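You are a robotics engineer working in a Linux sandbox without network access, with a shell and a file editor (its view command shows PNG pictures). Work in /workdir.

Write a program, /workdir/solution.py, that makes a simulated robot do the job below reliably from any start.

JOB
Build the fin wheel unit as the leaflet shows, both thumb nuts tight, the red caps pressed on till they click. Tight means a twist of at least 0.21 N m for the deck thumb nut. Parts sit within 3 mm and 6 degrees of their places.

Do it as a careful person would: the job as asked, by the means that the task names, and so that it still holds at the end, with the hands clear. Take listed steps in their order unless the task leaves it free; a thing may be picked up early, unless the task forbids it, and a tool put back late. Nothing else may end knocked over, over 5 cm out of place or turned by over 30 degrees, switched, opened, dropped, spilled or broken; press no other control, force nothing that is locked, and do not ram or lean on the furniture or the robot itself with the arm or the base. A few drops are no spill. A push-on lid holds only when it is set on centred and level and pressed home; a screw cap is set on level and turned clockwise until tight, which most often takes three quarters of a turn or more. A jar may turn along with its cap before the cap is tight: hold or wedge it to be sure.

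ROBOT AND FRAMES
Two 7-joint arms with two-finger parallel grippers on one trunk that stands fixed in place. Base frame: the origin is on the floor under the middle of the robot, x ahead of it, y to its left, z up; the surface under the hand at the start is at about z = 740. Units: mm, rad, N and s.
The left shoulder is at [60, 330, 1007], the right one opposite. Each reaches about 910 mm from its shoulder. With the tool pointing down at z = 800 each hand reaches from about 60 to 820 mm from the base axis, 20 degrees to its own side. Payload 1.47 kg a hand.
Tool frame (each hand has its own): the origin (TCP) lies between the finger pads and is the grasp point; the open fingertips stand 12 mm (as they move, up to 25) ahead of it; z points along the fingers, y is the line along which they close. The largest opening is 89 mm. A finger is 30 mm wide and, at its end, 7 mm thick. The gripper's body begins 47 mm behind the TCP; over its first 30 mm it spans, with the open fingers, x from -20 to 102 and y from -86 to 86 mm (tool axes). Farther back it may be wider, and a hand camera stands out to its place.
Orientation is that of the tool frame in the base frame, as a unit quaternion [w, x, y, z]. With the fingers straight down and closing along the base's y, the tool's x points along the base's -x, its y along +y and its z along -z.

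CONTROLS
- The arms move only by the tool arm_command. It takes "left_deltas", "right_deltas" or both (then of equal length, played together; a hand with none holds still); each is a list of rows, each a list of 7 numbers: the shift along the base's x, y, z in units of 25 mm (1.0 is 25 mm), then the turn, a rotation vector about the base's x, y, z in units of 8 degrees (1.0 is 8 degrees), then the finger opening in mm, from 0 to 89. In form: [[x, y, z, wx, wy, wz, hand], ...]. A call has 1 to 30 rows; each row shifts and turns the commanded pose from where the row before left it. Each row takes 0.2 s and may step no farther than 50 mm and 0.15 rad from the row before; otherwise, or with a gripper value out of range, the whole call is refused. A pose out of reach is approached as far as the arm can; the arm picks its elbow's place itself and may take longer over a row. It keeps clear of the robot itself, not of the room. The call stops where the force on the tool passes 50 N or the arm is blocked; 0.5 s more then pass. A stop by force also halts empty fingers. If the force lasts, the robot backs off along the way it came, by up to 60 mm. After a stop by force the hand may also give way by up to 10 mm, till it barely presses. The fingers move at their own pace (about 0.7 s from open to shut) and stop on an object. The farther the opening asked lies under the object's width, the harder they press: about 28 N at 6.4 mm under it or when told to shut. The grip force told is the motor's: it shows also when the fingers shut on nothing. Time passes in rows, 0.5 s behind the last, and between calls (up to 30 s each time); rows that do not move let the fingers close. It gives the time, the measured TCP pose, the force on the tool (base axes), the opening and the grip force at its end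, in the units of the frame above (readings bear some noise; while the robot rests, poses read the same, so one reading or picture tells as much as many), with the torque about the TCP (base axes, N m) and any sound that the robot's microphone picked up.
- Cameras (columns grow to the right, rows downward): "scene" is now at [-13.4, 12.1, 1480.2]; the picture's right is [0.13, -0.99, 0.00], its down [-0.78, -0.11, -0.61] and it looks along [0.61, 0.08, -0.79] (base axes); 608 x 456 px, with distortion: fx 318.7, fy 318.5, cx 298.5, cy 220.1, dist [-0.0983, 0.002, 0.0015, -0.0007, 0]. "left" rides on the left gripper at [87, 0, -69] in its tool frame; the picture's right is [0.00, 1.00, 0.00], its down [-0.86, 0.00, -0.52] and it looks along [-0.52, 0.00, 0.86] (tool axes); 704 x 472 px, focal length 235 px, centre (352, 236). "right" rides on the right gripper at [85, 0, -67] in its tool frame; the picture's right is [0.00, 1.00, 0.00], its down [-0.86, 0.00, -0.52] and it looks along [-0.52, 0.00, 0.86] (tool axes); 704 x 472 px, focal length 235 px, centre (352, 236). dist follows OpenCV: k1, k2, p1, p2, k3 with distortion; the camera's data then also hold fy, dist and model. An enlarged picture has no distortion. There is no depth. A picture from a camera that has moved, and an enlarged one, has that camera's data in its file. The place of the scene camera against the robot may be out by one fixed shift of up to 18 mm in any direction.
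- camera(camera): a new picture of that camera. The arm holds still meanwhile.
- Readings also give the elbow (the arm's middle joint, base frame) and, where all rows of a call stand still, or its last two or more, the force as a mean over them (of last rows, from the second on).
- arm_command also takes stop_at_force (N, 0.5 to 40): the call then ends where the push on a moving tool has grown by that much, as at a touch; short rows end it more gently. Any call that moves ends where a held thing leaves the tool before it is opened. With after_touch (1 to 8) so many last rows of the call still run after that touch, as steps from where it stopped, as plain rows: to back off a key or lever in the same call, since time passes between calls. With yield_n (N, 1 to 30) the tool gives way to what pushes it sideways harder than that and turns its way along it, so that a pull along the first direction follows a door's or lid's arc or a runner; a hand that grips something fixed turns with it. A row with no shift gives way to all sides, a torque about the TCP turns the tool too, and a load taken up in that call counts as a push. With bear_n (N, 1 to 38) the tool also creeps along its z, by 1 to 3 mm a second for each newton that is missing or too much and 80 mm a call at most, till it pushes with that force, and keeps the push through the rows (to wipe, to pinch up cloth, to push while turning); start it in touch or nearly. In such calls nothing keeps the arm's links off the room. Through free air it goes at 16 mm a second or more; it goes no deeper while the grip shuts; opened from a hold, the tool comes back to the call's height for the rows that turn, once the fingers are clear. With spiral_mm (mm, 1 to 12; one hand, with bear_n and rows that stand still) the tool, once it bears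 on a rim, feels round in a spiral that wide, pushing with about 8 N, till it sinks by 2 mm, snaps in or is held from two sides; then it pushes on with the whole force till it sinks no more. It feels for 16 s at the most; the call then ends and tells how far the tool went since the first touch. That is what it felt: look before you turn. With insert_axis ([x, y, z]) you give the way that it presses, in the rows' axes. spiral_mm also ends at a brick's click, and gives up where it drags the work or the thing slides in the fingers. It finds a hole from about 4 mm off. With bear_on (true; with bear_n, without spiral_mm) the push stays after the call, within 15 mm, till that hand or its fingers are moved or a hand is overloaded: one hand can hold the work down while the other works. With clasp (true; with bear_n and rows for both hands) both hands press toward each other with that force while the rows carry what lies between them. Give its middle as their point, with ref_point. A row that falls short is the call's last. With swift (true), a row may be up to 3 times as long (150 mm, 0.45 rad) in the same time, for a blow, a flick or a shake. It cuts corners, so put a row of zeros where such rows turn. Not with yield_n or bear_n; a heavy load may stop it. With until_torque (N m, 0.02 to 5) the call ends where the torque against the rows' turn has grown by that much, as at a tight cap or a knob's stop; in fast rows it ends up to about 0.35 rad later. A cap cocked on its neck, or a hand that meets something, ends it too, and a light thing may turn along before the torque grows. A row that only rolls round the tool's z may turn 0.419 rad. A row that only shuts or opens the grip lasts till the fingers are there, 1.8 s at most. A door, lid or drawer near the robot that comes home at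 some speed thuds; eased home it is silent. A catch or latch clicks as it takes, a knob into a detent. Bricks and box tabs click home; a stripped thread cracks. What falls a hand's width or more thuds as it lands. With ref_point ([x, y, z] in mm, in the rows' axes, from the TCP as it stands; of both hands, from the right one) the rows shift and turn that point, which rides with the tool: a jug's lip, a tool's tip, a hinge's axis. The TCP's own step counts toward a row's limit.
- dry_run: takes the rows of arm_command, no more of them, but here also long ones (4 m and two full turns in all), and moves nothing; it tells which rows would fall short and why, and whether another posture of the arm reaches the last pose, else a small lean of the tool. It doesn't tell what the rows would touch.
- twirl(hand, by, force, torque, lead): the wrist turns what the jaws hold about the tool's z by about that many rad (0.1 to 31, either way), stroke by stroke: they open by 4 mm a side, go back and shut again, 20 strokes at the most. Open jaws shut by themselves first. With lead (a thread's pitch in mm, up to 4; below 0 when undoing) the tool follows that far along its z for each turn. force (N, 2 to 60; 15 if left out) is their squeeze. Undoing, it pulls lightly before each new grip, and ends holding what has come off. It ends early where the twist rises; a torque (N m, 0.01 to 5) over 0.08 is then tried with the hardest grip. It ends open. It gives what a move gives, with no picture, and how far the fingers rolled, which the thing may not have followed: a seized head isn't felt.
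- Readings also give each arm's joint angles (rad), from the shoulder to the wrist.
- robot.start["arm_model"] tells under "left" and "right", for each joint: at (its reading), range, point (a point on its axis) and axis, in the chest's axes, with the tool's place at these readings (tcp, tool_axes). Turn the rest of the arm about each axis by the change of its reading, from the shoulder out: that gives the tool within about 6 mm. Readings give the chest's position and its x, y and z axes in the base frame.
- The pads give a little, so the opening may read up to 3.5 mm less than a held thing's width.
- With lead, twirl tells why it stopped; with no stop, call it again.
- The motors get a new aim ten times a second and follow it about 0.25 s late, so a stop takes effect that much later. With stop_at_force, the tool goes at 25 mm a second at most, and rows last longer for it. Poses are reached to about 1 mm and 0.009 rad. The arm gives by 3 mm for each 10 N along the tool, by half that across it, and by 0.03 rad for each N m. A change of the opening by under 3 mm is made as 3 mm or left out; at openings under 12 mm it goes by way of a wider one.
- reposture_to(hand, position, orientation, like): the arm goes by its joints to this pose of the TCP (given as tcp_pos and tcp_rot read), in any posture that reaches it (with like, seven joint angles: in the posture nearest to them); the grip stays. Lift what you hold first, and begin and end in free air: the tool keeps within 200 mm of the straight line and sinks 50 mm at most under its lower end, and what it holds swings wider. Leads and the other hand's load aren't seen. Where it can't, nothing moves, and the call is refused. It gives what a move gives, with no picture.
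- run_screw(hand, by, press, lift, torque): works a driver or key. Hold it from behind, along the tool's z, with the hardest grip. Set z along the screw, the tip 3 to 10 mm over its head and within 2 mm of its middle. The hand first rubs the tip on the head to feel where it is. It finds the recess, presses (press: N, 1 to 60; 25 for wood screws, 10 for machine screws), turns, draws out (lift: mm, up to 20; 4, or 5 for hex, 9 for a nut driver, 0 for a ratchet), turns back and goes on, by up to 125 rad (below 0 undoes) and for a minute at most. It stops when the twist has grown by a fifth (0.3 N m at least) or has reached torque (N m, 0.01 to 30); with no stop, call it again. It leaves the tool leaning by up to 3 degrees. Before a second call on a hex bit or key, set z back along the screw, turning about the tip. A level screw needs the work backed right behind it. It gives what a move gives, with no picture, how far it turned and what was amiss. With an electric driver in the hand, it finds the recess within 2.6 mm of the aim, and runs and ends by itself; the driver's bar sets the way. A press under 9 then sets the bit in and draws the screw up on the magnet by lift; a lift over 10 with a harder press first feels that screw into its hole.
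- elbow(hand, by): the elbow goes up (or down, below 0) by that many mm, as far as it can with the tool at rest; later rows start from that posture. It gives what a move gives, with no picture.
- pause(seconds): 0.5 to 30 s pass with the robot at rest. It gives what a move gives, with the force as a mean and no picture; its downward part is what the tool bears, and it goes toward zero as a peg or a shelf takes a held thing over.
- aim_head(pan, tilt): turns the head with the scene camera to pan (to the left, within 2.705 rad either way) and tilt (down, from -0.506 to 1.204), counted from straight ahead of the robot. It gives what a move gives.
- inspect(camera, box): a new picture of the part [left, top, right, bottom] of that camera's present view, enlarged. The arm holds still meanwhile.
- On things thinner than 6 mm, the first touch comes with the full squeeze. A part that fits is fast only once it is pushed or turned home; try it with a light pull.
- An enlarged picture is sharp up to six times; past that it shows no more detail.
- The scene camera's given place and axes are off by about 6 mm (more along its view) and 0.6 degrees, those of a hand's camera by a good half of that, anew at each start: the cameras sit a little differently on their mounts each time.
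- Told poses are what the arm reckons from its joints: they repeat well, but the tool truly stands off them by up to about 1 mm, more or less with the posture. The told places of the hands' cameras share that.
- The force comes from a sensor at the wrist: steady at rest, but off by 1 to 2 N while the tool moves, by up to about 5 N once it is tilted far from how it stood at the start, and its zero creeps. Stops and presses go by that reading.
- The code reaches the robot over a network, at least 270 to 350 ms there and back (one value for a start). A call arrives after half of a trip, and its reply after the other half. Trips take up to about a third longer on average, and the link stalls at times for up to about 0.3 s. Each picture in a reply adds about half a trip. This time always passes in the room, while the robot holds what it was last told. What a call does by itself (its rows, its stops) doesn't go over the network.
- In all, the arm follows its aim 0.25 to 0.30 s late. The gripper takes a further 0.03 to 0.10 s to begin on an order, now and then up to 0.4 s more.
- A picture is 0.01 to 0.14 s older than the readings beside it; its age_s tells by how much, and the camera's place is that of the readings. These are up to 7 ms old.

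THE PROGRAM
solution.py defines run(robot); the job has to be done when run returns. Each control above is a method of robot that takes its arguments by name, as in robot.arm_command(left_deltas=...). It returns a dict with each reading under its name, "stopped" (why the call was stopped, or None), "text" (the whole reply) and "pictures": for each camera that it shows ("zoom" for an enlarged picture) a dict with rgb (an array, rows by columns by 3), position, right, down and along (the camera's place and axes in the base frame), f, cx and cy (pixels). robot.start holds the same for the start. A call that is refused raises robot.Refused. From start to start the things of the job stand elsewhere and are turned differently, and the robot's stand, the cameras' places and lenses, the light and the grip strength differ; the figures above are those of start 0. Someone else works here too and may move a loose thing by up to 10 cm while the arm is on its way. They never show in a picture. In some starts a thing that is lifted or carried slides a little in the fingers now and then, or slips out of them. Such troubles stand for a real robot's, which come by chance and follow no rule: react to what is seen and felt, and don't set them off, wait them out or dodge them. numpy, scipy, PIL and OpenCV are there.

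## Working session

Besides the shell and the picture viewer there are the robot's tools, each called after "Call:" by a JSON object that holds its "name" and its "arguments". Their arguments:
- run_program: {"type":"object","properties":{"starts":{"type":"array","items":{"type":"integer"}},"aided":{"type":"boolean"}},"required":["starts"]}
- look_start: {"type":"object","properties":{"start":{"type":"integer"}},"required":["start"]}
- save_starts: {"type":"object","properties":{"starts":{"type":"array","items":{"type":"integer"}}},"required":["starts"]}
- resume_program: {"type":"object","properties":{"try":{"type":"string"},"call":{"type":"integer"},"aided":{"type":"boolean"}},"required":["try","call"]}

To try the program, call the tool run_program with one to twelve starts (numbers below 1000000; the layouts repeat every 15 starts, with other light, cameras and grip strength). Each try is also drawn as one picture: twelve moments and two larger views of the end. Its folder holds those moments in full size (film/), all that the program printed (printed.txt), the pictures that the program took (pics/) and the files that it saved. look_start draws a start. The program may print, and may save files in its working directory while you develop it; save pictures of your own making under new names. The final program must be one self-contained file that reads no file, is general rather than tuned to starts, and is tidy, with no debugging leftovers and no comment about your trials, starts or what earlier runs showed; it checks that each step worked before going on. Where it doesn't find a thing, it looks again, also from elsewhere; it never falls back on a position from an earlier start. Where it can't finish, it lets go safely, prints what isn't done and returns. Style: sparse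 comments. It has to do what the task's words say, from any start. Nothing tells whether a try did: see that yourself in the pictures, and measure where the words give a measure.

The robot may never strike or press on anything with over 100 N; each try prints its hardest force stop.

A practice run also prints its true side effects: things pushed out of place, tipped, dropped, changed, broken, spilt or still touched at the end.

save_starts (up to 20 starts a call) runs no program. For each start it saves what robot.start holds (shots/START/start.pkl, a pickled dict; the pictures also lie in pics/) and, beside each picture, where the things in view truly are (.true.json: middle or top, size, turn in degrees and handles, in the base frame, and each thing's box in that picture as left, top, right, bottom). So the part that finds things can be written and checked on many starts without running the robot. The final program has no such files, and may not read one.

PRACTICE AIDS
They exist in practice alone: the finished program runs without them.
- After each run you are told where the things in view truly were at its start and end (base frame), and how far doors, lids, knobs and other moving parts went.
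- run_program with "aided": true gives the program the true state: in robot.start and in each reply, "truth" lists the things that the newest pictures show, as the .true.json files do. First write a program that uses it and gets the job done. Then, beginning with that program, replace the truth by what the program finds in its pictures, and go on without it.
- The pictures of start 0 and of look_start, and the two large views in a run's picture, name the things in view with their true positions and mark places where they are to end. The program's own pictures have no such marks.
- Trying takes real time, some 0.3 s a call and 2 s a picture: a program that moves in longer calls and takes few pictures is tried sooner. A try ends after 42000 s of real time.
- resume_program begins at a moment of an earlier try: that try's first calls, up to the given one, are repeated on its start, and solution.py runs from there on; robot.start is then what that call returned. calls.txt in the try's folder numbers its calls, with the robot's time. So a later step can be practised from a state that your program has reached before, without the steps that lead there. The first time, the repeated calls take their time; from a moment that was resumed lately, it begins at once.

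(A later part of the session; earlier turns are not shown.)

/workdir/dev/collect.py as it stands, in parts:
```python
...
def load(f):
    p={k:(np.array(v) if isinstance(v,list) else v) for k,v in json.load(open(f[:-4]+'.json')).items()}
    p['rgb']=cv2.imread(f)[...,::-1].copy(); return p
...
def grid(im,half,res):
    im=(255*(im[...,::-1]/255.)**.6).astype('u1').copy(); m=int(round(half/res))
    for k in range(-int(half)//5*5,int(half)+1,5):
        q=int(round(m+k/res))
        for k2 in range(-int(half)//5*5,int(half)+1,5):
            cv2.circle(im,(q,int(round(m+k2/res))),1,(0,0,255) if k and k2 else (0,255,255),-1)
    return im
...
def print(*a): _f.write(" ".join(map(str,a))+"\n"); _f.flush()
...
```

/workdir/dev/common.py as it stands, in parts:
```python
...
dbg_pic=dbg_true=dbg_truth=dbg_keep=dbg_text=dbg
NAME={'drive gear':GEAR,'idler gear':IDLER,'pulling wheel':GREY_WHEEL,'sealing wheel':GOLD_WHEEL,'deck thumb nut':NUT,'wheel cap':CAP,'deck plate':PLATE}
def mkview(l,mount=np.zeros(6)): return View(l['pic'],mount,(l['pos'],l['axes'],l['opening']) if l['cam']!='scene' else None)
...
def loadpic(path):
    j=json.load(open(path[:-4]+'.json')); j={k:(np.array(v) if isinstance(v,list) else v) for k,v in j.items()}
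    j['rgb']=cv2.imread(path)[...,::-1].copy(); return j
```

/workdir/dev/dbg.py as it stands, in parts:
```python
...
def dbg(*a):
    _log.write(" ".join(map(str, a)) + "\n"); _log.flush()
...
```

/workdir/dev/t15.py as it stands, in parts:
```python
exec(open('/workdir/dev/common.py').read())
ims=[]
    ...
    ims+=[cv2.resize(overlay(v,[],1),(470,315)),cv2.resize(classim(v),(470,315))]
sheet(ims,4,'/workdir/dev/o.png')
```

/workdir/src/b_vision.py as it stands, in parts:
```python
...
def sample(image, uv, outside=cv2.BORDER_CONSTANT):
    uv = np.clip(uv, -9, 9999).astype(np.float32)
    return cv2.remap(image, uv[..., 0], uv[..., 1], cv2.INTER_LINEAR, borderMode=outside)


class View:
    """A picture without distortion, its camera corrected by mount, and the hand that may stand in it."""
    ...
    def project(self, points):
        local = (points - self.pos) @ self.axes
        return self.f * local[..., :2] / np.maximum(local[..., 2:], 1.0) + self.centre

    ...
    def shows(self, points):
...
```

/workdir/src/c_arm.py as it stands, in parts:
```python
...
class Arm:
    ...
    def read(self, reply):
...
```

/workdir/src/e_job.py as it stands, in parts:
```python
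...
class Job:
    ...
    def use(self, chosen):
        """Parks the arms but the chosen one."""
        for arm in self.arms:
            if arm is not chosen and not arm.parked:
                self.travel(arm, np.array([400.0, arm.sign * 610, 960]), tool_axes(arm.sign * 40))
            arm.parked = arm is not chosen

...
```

```bash
cd /workdir && cat > dev/t16.py <<'E'
exec(open('/workdir/dev/common.py').read())
import matplotlib; matplotlib.use('Agg'); import matplotlib.pyplot as plt
rows=[]
for s in sorted(int(p.split('/')[-1]) for p in glob.glob('/workdir/shots/*')):
    for cam in ('scene','left','right'):
        p=loadpic(f'/workdir/shots/{s}/pics/000_{cam}.png'); T=json.load(open(f'/workdir/shots/{s}/pics/000_{cam}.true.json'))['things']
        v=View(p,np.zeros(6)); r,g,b=cv2.split(v.image+3); W=np.dstack([np.log(r/g),np.log(b/g),g])
        G=np.array(list(product(range(430,800,6),range(-450,450,6),[740.])),float); G=G[v.shows(G)]
        if len(G)<300: continue
        c=sample(W,v.project(G)[None])[0]; c=c[c[:,2]>25]
        k=c[:,0]+c[:,1]; m=np.median(c[k<np.percentile(k,40)],0)
        d=dict(s=s,cam=cam,mat=m)
        G=np.array(list(product(range(615,735,4),range(-230,230,4),[756.])),float); G=G[v.shows(G)]
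        if len(G)>500:
            c=sample(W,v.project(G)[None])[0]; c=c[(c[:,1]-m[1]>.25)&(c[:,1]-c[:,0]>.12)&(c[:,2]>.5*m[2])]
            if len(c)>300: d['blue']=np.median(c,0)
        for nm in ('deck plate','sealing wheel','wheel cap','pulling wheel'):
            cs=[]
            for t in T:
                if t['name']==nm:
                    l,tp,rr,bt=t['box']; c=W[max(tp,0):bt,max(l,0):rr].reshape(-1,3)
                    if len(c)<30: continue
                    if nm in('deck plate','pulling wheel'): c=c[(c[:,2]>1.2*m[2])&(c[:,0]>m[0]+.25)&(c[:,1]>m[1]-.2)]
                    if nm=='sealing wheel': c=c[(c[:,1]<m[1]-.3)&(c[:,0]>m[0]+.4)&(c[:,2]>.7*m[2])]
                    if nm=='wheel cap': c=c[(c[:,0]>m[0]+1.2)]
                    if len(c)>10: cs.append(np.median(c,0))
            if cs: d[nm]=np.median(cs,0)
        rows.append(d)
pickle.dump(rows,open('/workdir/dev/col.pkl','wb'))
fig,ax=plt.subplots(1,3,figsize=(18,6))
for k,c in {'mat':'g','blue':'b','deck plate':'k','pulling wheel':'gray','sealing wheel':'y','wheel cap':'r'}.items():
    for cam,mk in (('scene','o'),('left','x'),('right','x')):
        R=[d for d in rows if k in d and d['cam']==cam]; a=np.array([d[k] for d in R]); m=np.array([d['mat'] for d in R])
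        ax[0].scatter(a[:,0],a[:,1],c=c,marker=mk,s=14); ax[1].scatter(a[:,0]-m[:,0],a[:,1]-m[:,1],c=c,marker=mk,s=14); ax[2].scatter(a[:,0]-m[:,0],np.log(a[:,2]/m[:,2]),c=c,marker=mk,s=14)
for a in ax: a.grid()
plt.tight_layout(); plt.savefig('/workdir/dev/o.png',dpi=80)
print(np.percentile([d['mat'] for d in rows],[0,5,50,95,100],axis=0))
E
python3 dev/t16.py
```

```text
Traceback (most recent call last):
  File "/workdir/dev/t16.py", line 2, in <module>
    import matplotlib; matplotlib.use('Agg'); import matplotlib.pyplot as plt
    ^^^^^^^^^^^^^^^^^
ModuleNotFoundError: No module named 'matplotlib'
```

View /workdir/dev/o.png

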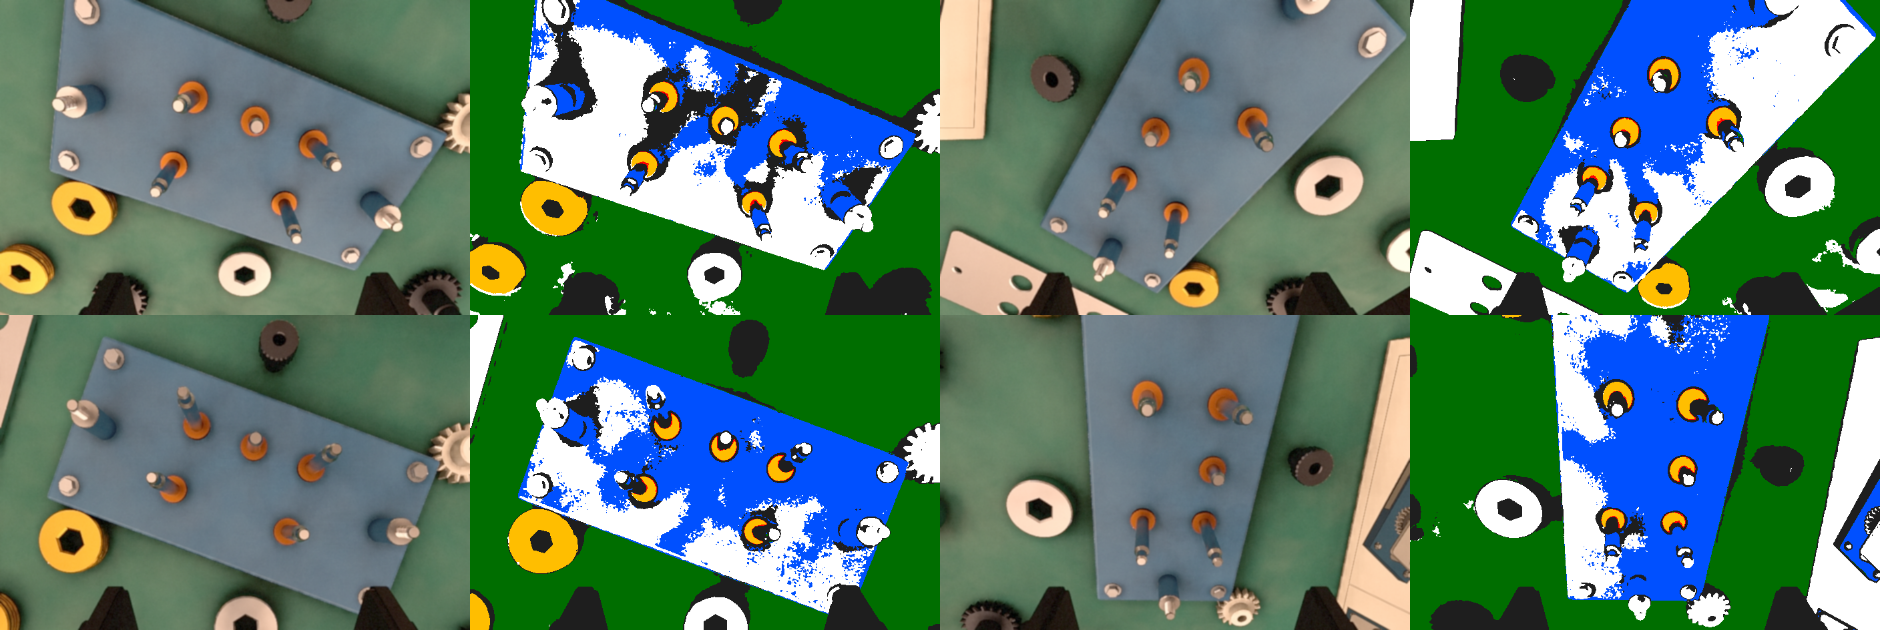

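```bash
cd /workdir && sed -i '/matplotlib/d; /^fig,ax/,$d' dev/t16.py && cat >> dev/t16.py <<'E'
P=[0,5,50,95,100]
for cams in (('scene',),('left','right')):
    print(cams); RR=[d for d in rows if d['cam'] in cams]
    print('mat',np.percentile([d['mat'] for d in RR],P,axis=0).T.round(2).tolist())
    for k in ('blue','deck plate','pulling wheel','sealing wheel','wheel cap'):
        R=[d for d in RR if k in d]; a=np.array([d[k] for d in R]); m=np.array([d['mat'] for d in R])
        print(k,len(R),'abs',np.percentile(a[:,:2],P,axis=0).T.round(2).tolist(),'\n    rel',np.percentile(np.c_[a[:,:2]-m[:,:2],a[:,2]/m[:,2]],P,axis=0).T.round(2).tolist())
E
python3 dev/t16.py
```

```text
Traceback (most recent call last):
  File "/workdir/dev/t16.py", line 20, in <module>
    l,tp,rr,bt=t['box']; c=W[max(tp,0):bt,max(l,0):rr].reshape(-1,3)
               ~^^^^^^^
KeyError: 'box'
```

```bash
cd /workdir && sed -i "s/if t\['name'\]==nm:/if t['name']==nm and 'box' in t:/" dev/t16.py && python3 dev/t16.py
```

```text
('scene',)
mat [[-1.38, -1.2, -0.98, -0.8, -0.76], [-0.35, -0.32, -0.21, -0.11, -0.05], [47.31, 51.64, 66.18, 84.03, 91.23]]
blue 55 abs [[-0.9, -0.79, -0.59, -0.48, -0.45], [0.22, 0.25, 0.35, 0.45, 0.53]] 
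    rel [[0.23, 0.29, 0.36, 0.44, 0.47], [0.53, 0.54, 0.58, 0.6, 0.63], [0.89, 0.91, 0.97, 1.02, 1.04]]
deck plate 55 abs [[-0.12, -0.08, 0.02, 0.11, 0.13], [-0.15, -0.13, -0.04, 0.07, 0.13]] 
    rel [[0.81, 0.83, 1.0, 1.19, 1.29], [0.16, 0.17, 0.19, 0.21, 0.24], [1.33, 1.41, 1.74, 2.22, 2.27]]
pulling wheel 55 abs [[-0.11, -0.08, 0.02, 0.09, 0.1], [-0.15, -0.13, -0.05, 0.04, 0.14]] 
    rel [[0.79, 0.83, 0.99, 1.2, 1.27], [0.13, 0.15, 0.17, 0.2, 0.21], [1.27, 1.32, 1.51, 1.88, 2.08]]
sealing wheel 55 abs [[0.27, 0.29, 0.39, 0.48, 0.51], [-1.53, -1.49, -1.37, -1.24, -1.17]] 
    rel [[1.16, 1.19, 1.36, 1.58, 1.7], [-1.29, -1.23, -1.15, -1.01, -0.96], [0.84, 0.9, 1.08, 1.27, 1.33]]
wheel cap 55 abs [[1.26, 1.34, 1.49, 1.74, 1.77], [-0.44, -0.37, -0.24, -0.12, -0.02]] 
    rel [[2.11, 2.21, 2.49, 2.76, 2.86], [-0.09, -0.07, -0.02, 0.0, 0.03], [0.32, 0.34, 0.38, 0.43, 0.46]]
('left', 'right')
mat [[-1.08, -0.96, -0.82, -0.71, -0.53], [-0.43, -0.31, -0.2, -0.11, -0.03], [63.74, 73.87, 91.01, 106.73, 125.76]]
blue 110 abs [[-0.76, -0.67, -0.56, -0.45, -0.29], [0.16, 0.24, 0.33, 0.43, 0.53]] 
    rel [[0.2, 0.23, 0.27, 0.33, 0.35], [0.47, 0.51, 0.54, 0.58, 0.59], [0.87, 0.9, 0.95, 1.02, 1.04]]
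deck plate 110 abs [[-0.12, -0.06, 0.02, 0.12, 0.3], [-0.23, -0.12, -0.02, 0.06, 0.13]] 
    rel [[0.75, 0.78, 0.85, 0.95, 1.01], [0.15, 0.16, 0.18, 0.2, 0.24], [1.4, 1.56, 1.84, 2.29, 2.54]]
pulling wheel 110 abs [[-0.09, -0.03, 0.02, 0.11, 0.31], [-0.25, -0.13, -0.04, 0.05, 0.1]] 
    rel [[0.75, 0.79, 0.86, 0.96, 1.03], [0.12, 0.13, 0.16, 0.21, 0.25], [1.24, 1.28, 1.43, 1.7, 2.19]]
sealing wheel 110 abs [[0.2, 0.26, 0.38, 0.51, 0.64], [-1.77, -1.65, -1.41, -1.18, -1.05]] 
    rel [[1.0, 1.05, 1.21, 1.34, 1.44], [-1.48, -1.42, -1.2, -0.98, -0.79], [0.83, 0.89, 1.12, 1.58, 1.98]]
wheel cap 110 abs [[1.25, 1.41, 1.62, 1.84, 1.98], [-0.48, -0.37, -0.22, -0.1, -0.01]] 
    rel [[2.01, 2.22, 2.46, 2.66, 2.7], [-0.12, -0.07, -0.02, 0.01, 0.04], [0.22, 0.33, 0.38, 0.45, 0.47]]
```

```bash
cd /workdir && cat > dev/held.py <<'E'
import re,sys,glob,numpy as np
np.set_printoptions(precision=1,suppress=True,linewidth=200)
n=0
for f in sorted(glob.glob(f'/workdir/runs/{sys.argv[1]}*/dbg.txt')):
    L=open(f).read().splitlines(); step=''
    for i,l in enumerate(L):
        if l.startswith('STEP'): step=l
        if l.startswith('  held') and L[i+1].startswith('  held'):
            n+=1; A=[[np.array(x.split(),float) for x in re.findall(r'\[([^\],]*)\]',k)] for k in (l,L[i+1])]
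            tilt=float(re.search(r'tilt (\d+)',l).group(1)) if 'tilt' in l else 0
            if tilt>1 or np.abs(A[0][0]).max()>1.6 or (len(A[0])>2 and np.abs(A[0][2]).max()>1.7): print(f.split('/')[-2],step[:40],'\n',l[:150],'\n',L[i+1][:150])
print(n)
E
python3 dev/held.py 017 | grep -v -A2 "cap" | head -60
```

```text
017_start12 STEP 5 deck plate right 18 0 90 -5.0 Non 
   held [1.72 0.32 0.74] [ 0.   -0.03  0.07] 0.92 18.2 | true [ 0.28 -1.22 -0.45] dyaw -0.3 tilt 0 z [831.0, 854.0] 
   held [1.81 0.41 0.96] [-0.01  0.12  0.05] 0.94 18.2 | true [ 0.38 -1.34 -0.67] dyaw -0.3 tilt 0 z [831.0, 854.0]
017_start13 STEP 5 deck plate left 0 7 -97 -3.6 None 
   held [ 1.66 -0.44  0.53] [-0.   -0.2  -0.39] 0.71 18.0 | true [ 0.98  1.3  -0.33] dyaw 0.7 tilt 0 z [831.0, 854.0] 
   held [ 1.76 -0.47  0.63] [-0.05 -0.25 -0.42] 0.71 18.0 | true [ 1.01  1.39 -0.43] dyaw 0.7 tilt 0 z [831.0, 854.0]
017_start13 STEP 9 pulling wheel right 0 -68 43 -5.6 
   held [-1.4  -0.82 -0.13] [-0.   -0.09  0.23] 0.99 49.1 | true [1.71 1.24 0.63] dyaw 0.7 tilt 0 z [832.0, 846.0] 
   held [-1.42 -0.84 -0.15] [-0.11 -0.09  0.34] 0.99 49.1 | true [1.73 1.24 0.65] dyaw 0.6 tilt 0 z [832.0, 846.0]
017_start13 STEP 12 wheel cap left 6 -32 8 -4.6 None 
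   held [ 0.37  0.09 -0.36] [-0.   -0.04  0.  ] 0.15 25.9 | true [-2.06  0.99 -0.23] dyaw 0.0 tilt 0 z [832.0, 846.0] 
   held [-7.46 -0.82 -8.7 ] [-0.1   4.72  0.  ] 0.6 25.9 | true [ 4.92 -1.14  8.12] dyaw -0.0 tilt 0 z [832.0, 846.0]
017_start7 STEP 0 idler gear right 0 -4 48 -2.8 Non 
   held [ 0.43 -0.84  0.91] [-0.    0.17  0.  ] 0.48 22.1 | true [-1.36  1.74 -1.71] dyaw 0.0 tilt 0 z [832.0, 854.0] 
   held [-2.97 -0.96 -0.27] [-0.25  5.28 -0.  ] 0.61 22.1 | true [ 0.32  3.47 -0.48] dyaw -0.0 tilt 0 z [832.0, 854.0]
017_start7 STEP 1 drive gear right 6 -4 60 -3.7 Non 
   held [-1.2  -0.63  0.63] [ 0.    0.06 -0.  ] 0.77 21.6 | true [-0.93  2.35 -0.83] dyaw 0.1 tilt 0 z [832.0, 878.0] 
   held [-1.43 -0.95  0.61] [-0.4   0.32  0.15] 0.79 21.6 | true [-1.    2.54 -0.82] dyaw -0.1 tilt 0 z [832.0, 878.0]
017_start7 STEP 3 drive gear right 0 -40 40 -3.1 No 
   held [-0.67 -0.27  0.35] [-0.   -0.04 -0.62] 0.87 22.1 | true [-0.7   2.18 -0.05] dyaw 1.0 tilt 0 z [831.0, 878.0] 
   held [-0.86 -0.22  0.27] [ 0.06  0.04 -0.74] 0.86 22.1 | true [-0.54  2.15  0.03] dyaw 1.1 tilt 0 z [831.0, 878.0]
017_start7 STEP 4 drive gear right 12 -12 28 -3.4 N 
   held [-1.04  0.17  0.32] [ 0.    0.09 -0.49] 0.77 22.1 | true [ 0.26  2.07 -0.12] dyaw -0.4 tilt 0 z [832.0, 878.0] 
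   held [-1.06  0.39  0.41] [ 0.27  0.2  -0.63] 0.76 22.1 | true [ 0.26  1.95 -0.2 ] dyaw -0.3 tilt 0 z [832.0, 878.0]
017_start7 STEP 6 thumb nut right 48 24 16 -6.2 [54 
   held [-0.25 -0.24  0.71] [-0.   -0.01  0.  ] 0.62 28.1 | true [-0.31  1.94 -0.46] dyaw 0.0 tilt 0 z [832.0, 862.0] 
   held [-0.24 -0.27  4.31] [ 0.03 -0.25 -0.  ] 0.84 28.1 | true [-0.29  2.   -4.06] dyaw 0.0 tilt 0 z [832.0, 862.0]
017_start7 STEP 6 thumb nut right 0 40 -12 -3.1 Non 
   held [ 0.56 -1.07  0.62] [-0.    0.09  0.  ] 0.96 28.1 | true [-0.34  2.13 -0.12] dyaw -0.0 tilt 0 z [832.0, 862.0] 
   held [ 1.04 -1.1   0.93] [-0.02 -0.14 -0.  ] 0.99 28.1 | true [-0.71  1.96 -0.43] dyaw -0.0 tilt 0 z [832.0, 862.0]
017_start7 STEP 7 thumb nut right 24 -4 44 -5.4 [54 
   held [-0.83 -1.38  0.66] [ 0.    0.05 -0.  ] 0.74 28.1 | true [-1.12  2.46 -0.15] dyaw 0.0 tilt 2 z [830.0, 861.0] 
   held [-1.42 -1.27  0.8 ] [0.22 1.17 0.  ] 0.76 28.1 | true [-0.85  2.61 -0.29] dyaw 0.0 tilt 2 z [830.0, 861.0]
017_start7 STEP 7 thumb nut right 0 40 -28 -2.5 Non 
   held [ 0.17 -1.03 -0.11] [0.   0.04 0.  ] 0.93 27.6 | true [-0.46  2.56 -0.19] dyaw -0.0 tilt 1 z [832.0, 862.0] 
   held [-0.31 -0.77 -0.4 ] [0.52 0.33 0.  ] 0.95 27.6 | true [-0.04  2.52  0.1 ] dyaw -0.0 tilt 1 z [832.0, 862.0]
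017_start7 STEP 8 pulling wheel right 0 40 -16 -3.4 
   held [-0.54 -1.24 -0.13] [-0.   -0.11 -0.3 ] 0.89 48.9 | true [-0.15  2.5  -0.17] dyaw -0.0 tilt 0 z [832.0, 846.0] 
   held [-0.46 -1.26 -0.07] [-0.11 -0.18 -0.22] 0.9 48.9 | true [-0.23  2.49 -0.23] dyaw -0.1 tilt 0 z [832.0, 846.0]
017_start7 STEP 9 pulling wheel right 0 -36 24 -3.5 
   held [-0.89 -1.12 -0.38] [0.   0.01 0.06] 0.95 48.9 | true [0.13 2.04 0.18] dyaw 0.5 tilt 0 z [832.0, 846.0] 
   held [-0.99 -1.11 -0.45] [0.03 0.07 0.08] 0.95 48.9 | true [0.22 2.02 0.25] dyaw 0.4 tilt 0 z [832.0, 846.0]
017_start7 STEP 10 sealing wheel right 0 28 -38 -3. 
   held [ 1.05 -1.76 -0.16] [ 0.    0.01 -0.61] 0.96 48.9 | true [0.19 2.47 0.06] dyaw 0.8 tilt 0 z [832.0, 846.0] 
   held [ 1.08 -1.78 -0.14] [-0.04 -0.02 -0.71] 0.95 48.9 | true [0.16 2.49 0.03] dyaw 0.9 tilt 0 z [832.0, 846.0]
017_start7 STEP 11 sealing wheel right 0 48 -30 -3. 
   held [ 0.7  -2.34 -0.36] [0.   0.01 0.11] 0.97 48.9 | true [ 0.4   1.91 -0.24] dyaw 0.3 tilt 0 z [831.0, 845.0] 
   held [ 0.76 -2.39 -0.32] [-0.26 -0.01  0.21] 0.96 48.9 | true [ 0.34  1.91 -0.29] dyaw 0.2 tilt 0 z [831.0, 845.0]
017_start7 STEP 12 wheel cap right 6 0 24 -4.9 None 
   held [-0.87 -0.59 -0.58] [ 0.   -0.12  0.  ] 0.4 25.5 | true [-0.84  1.72  0.98] dyaw -0.0 tilt 0 z [832.0, 846.0] 
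   held [-6.71 -0.78 -5.79] [-0.22  5.19  0.  ] 0.68 25.5 | true [3.83 3.97 6.22] dyaw 0.0 tilt 0 z [832.0, 846.0]
92
```

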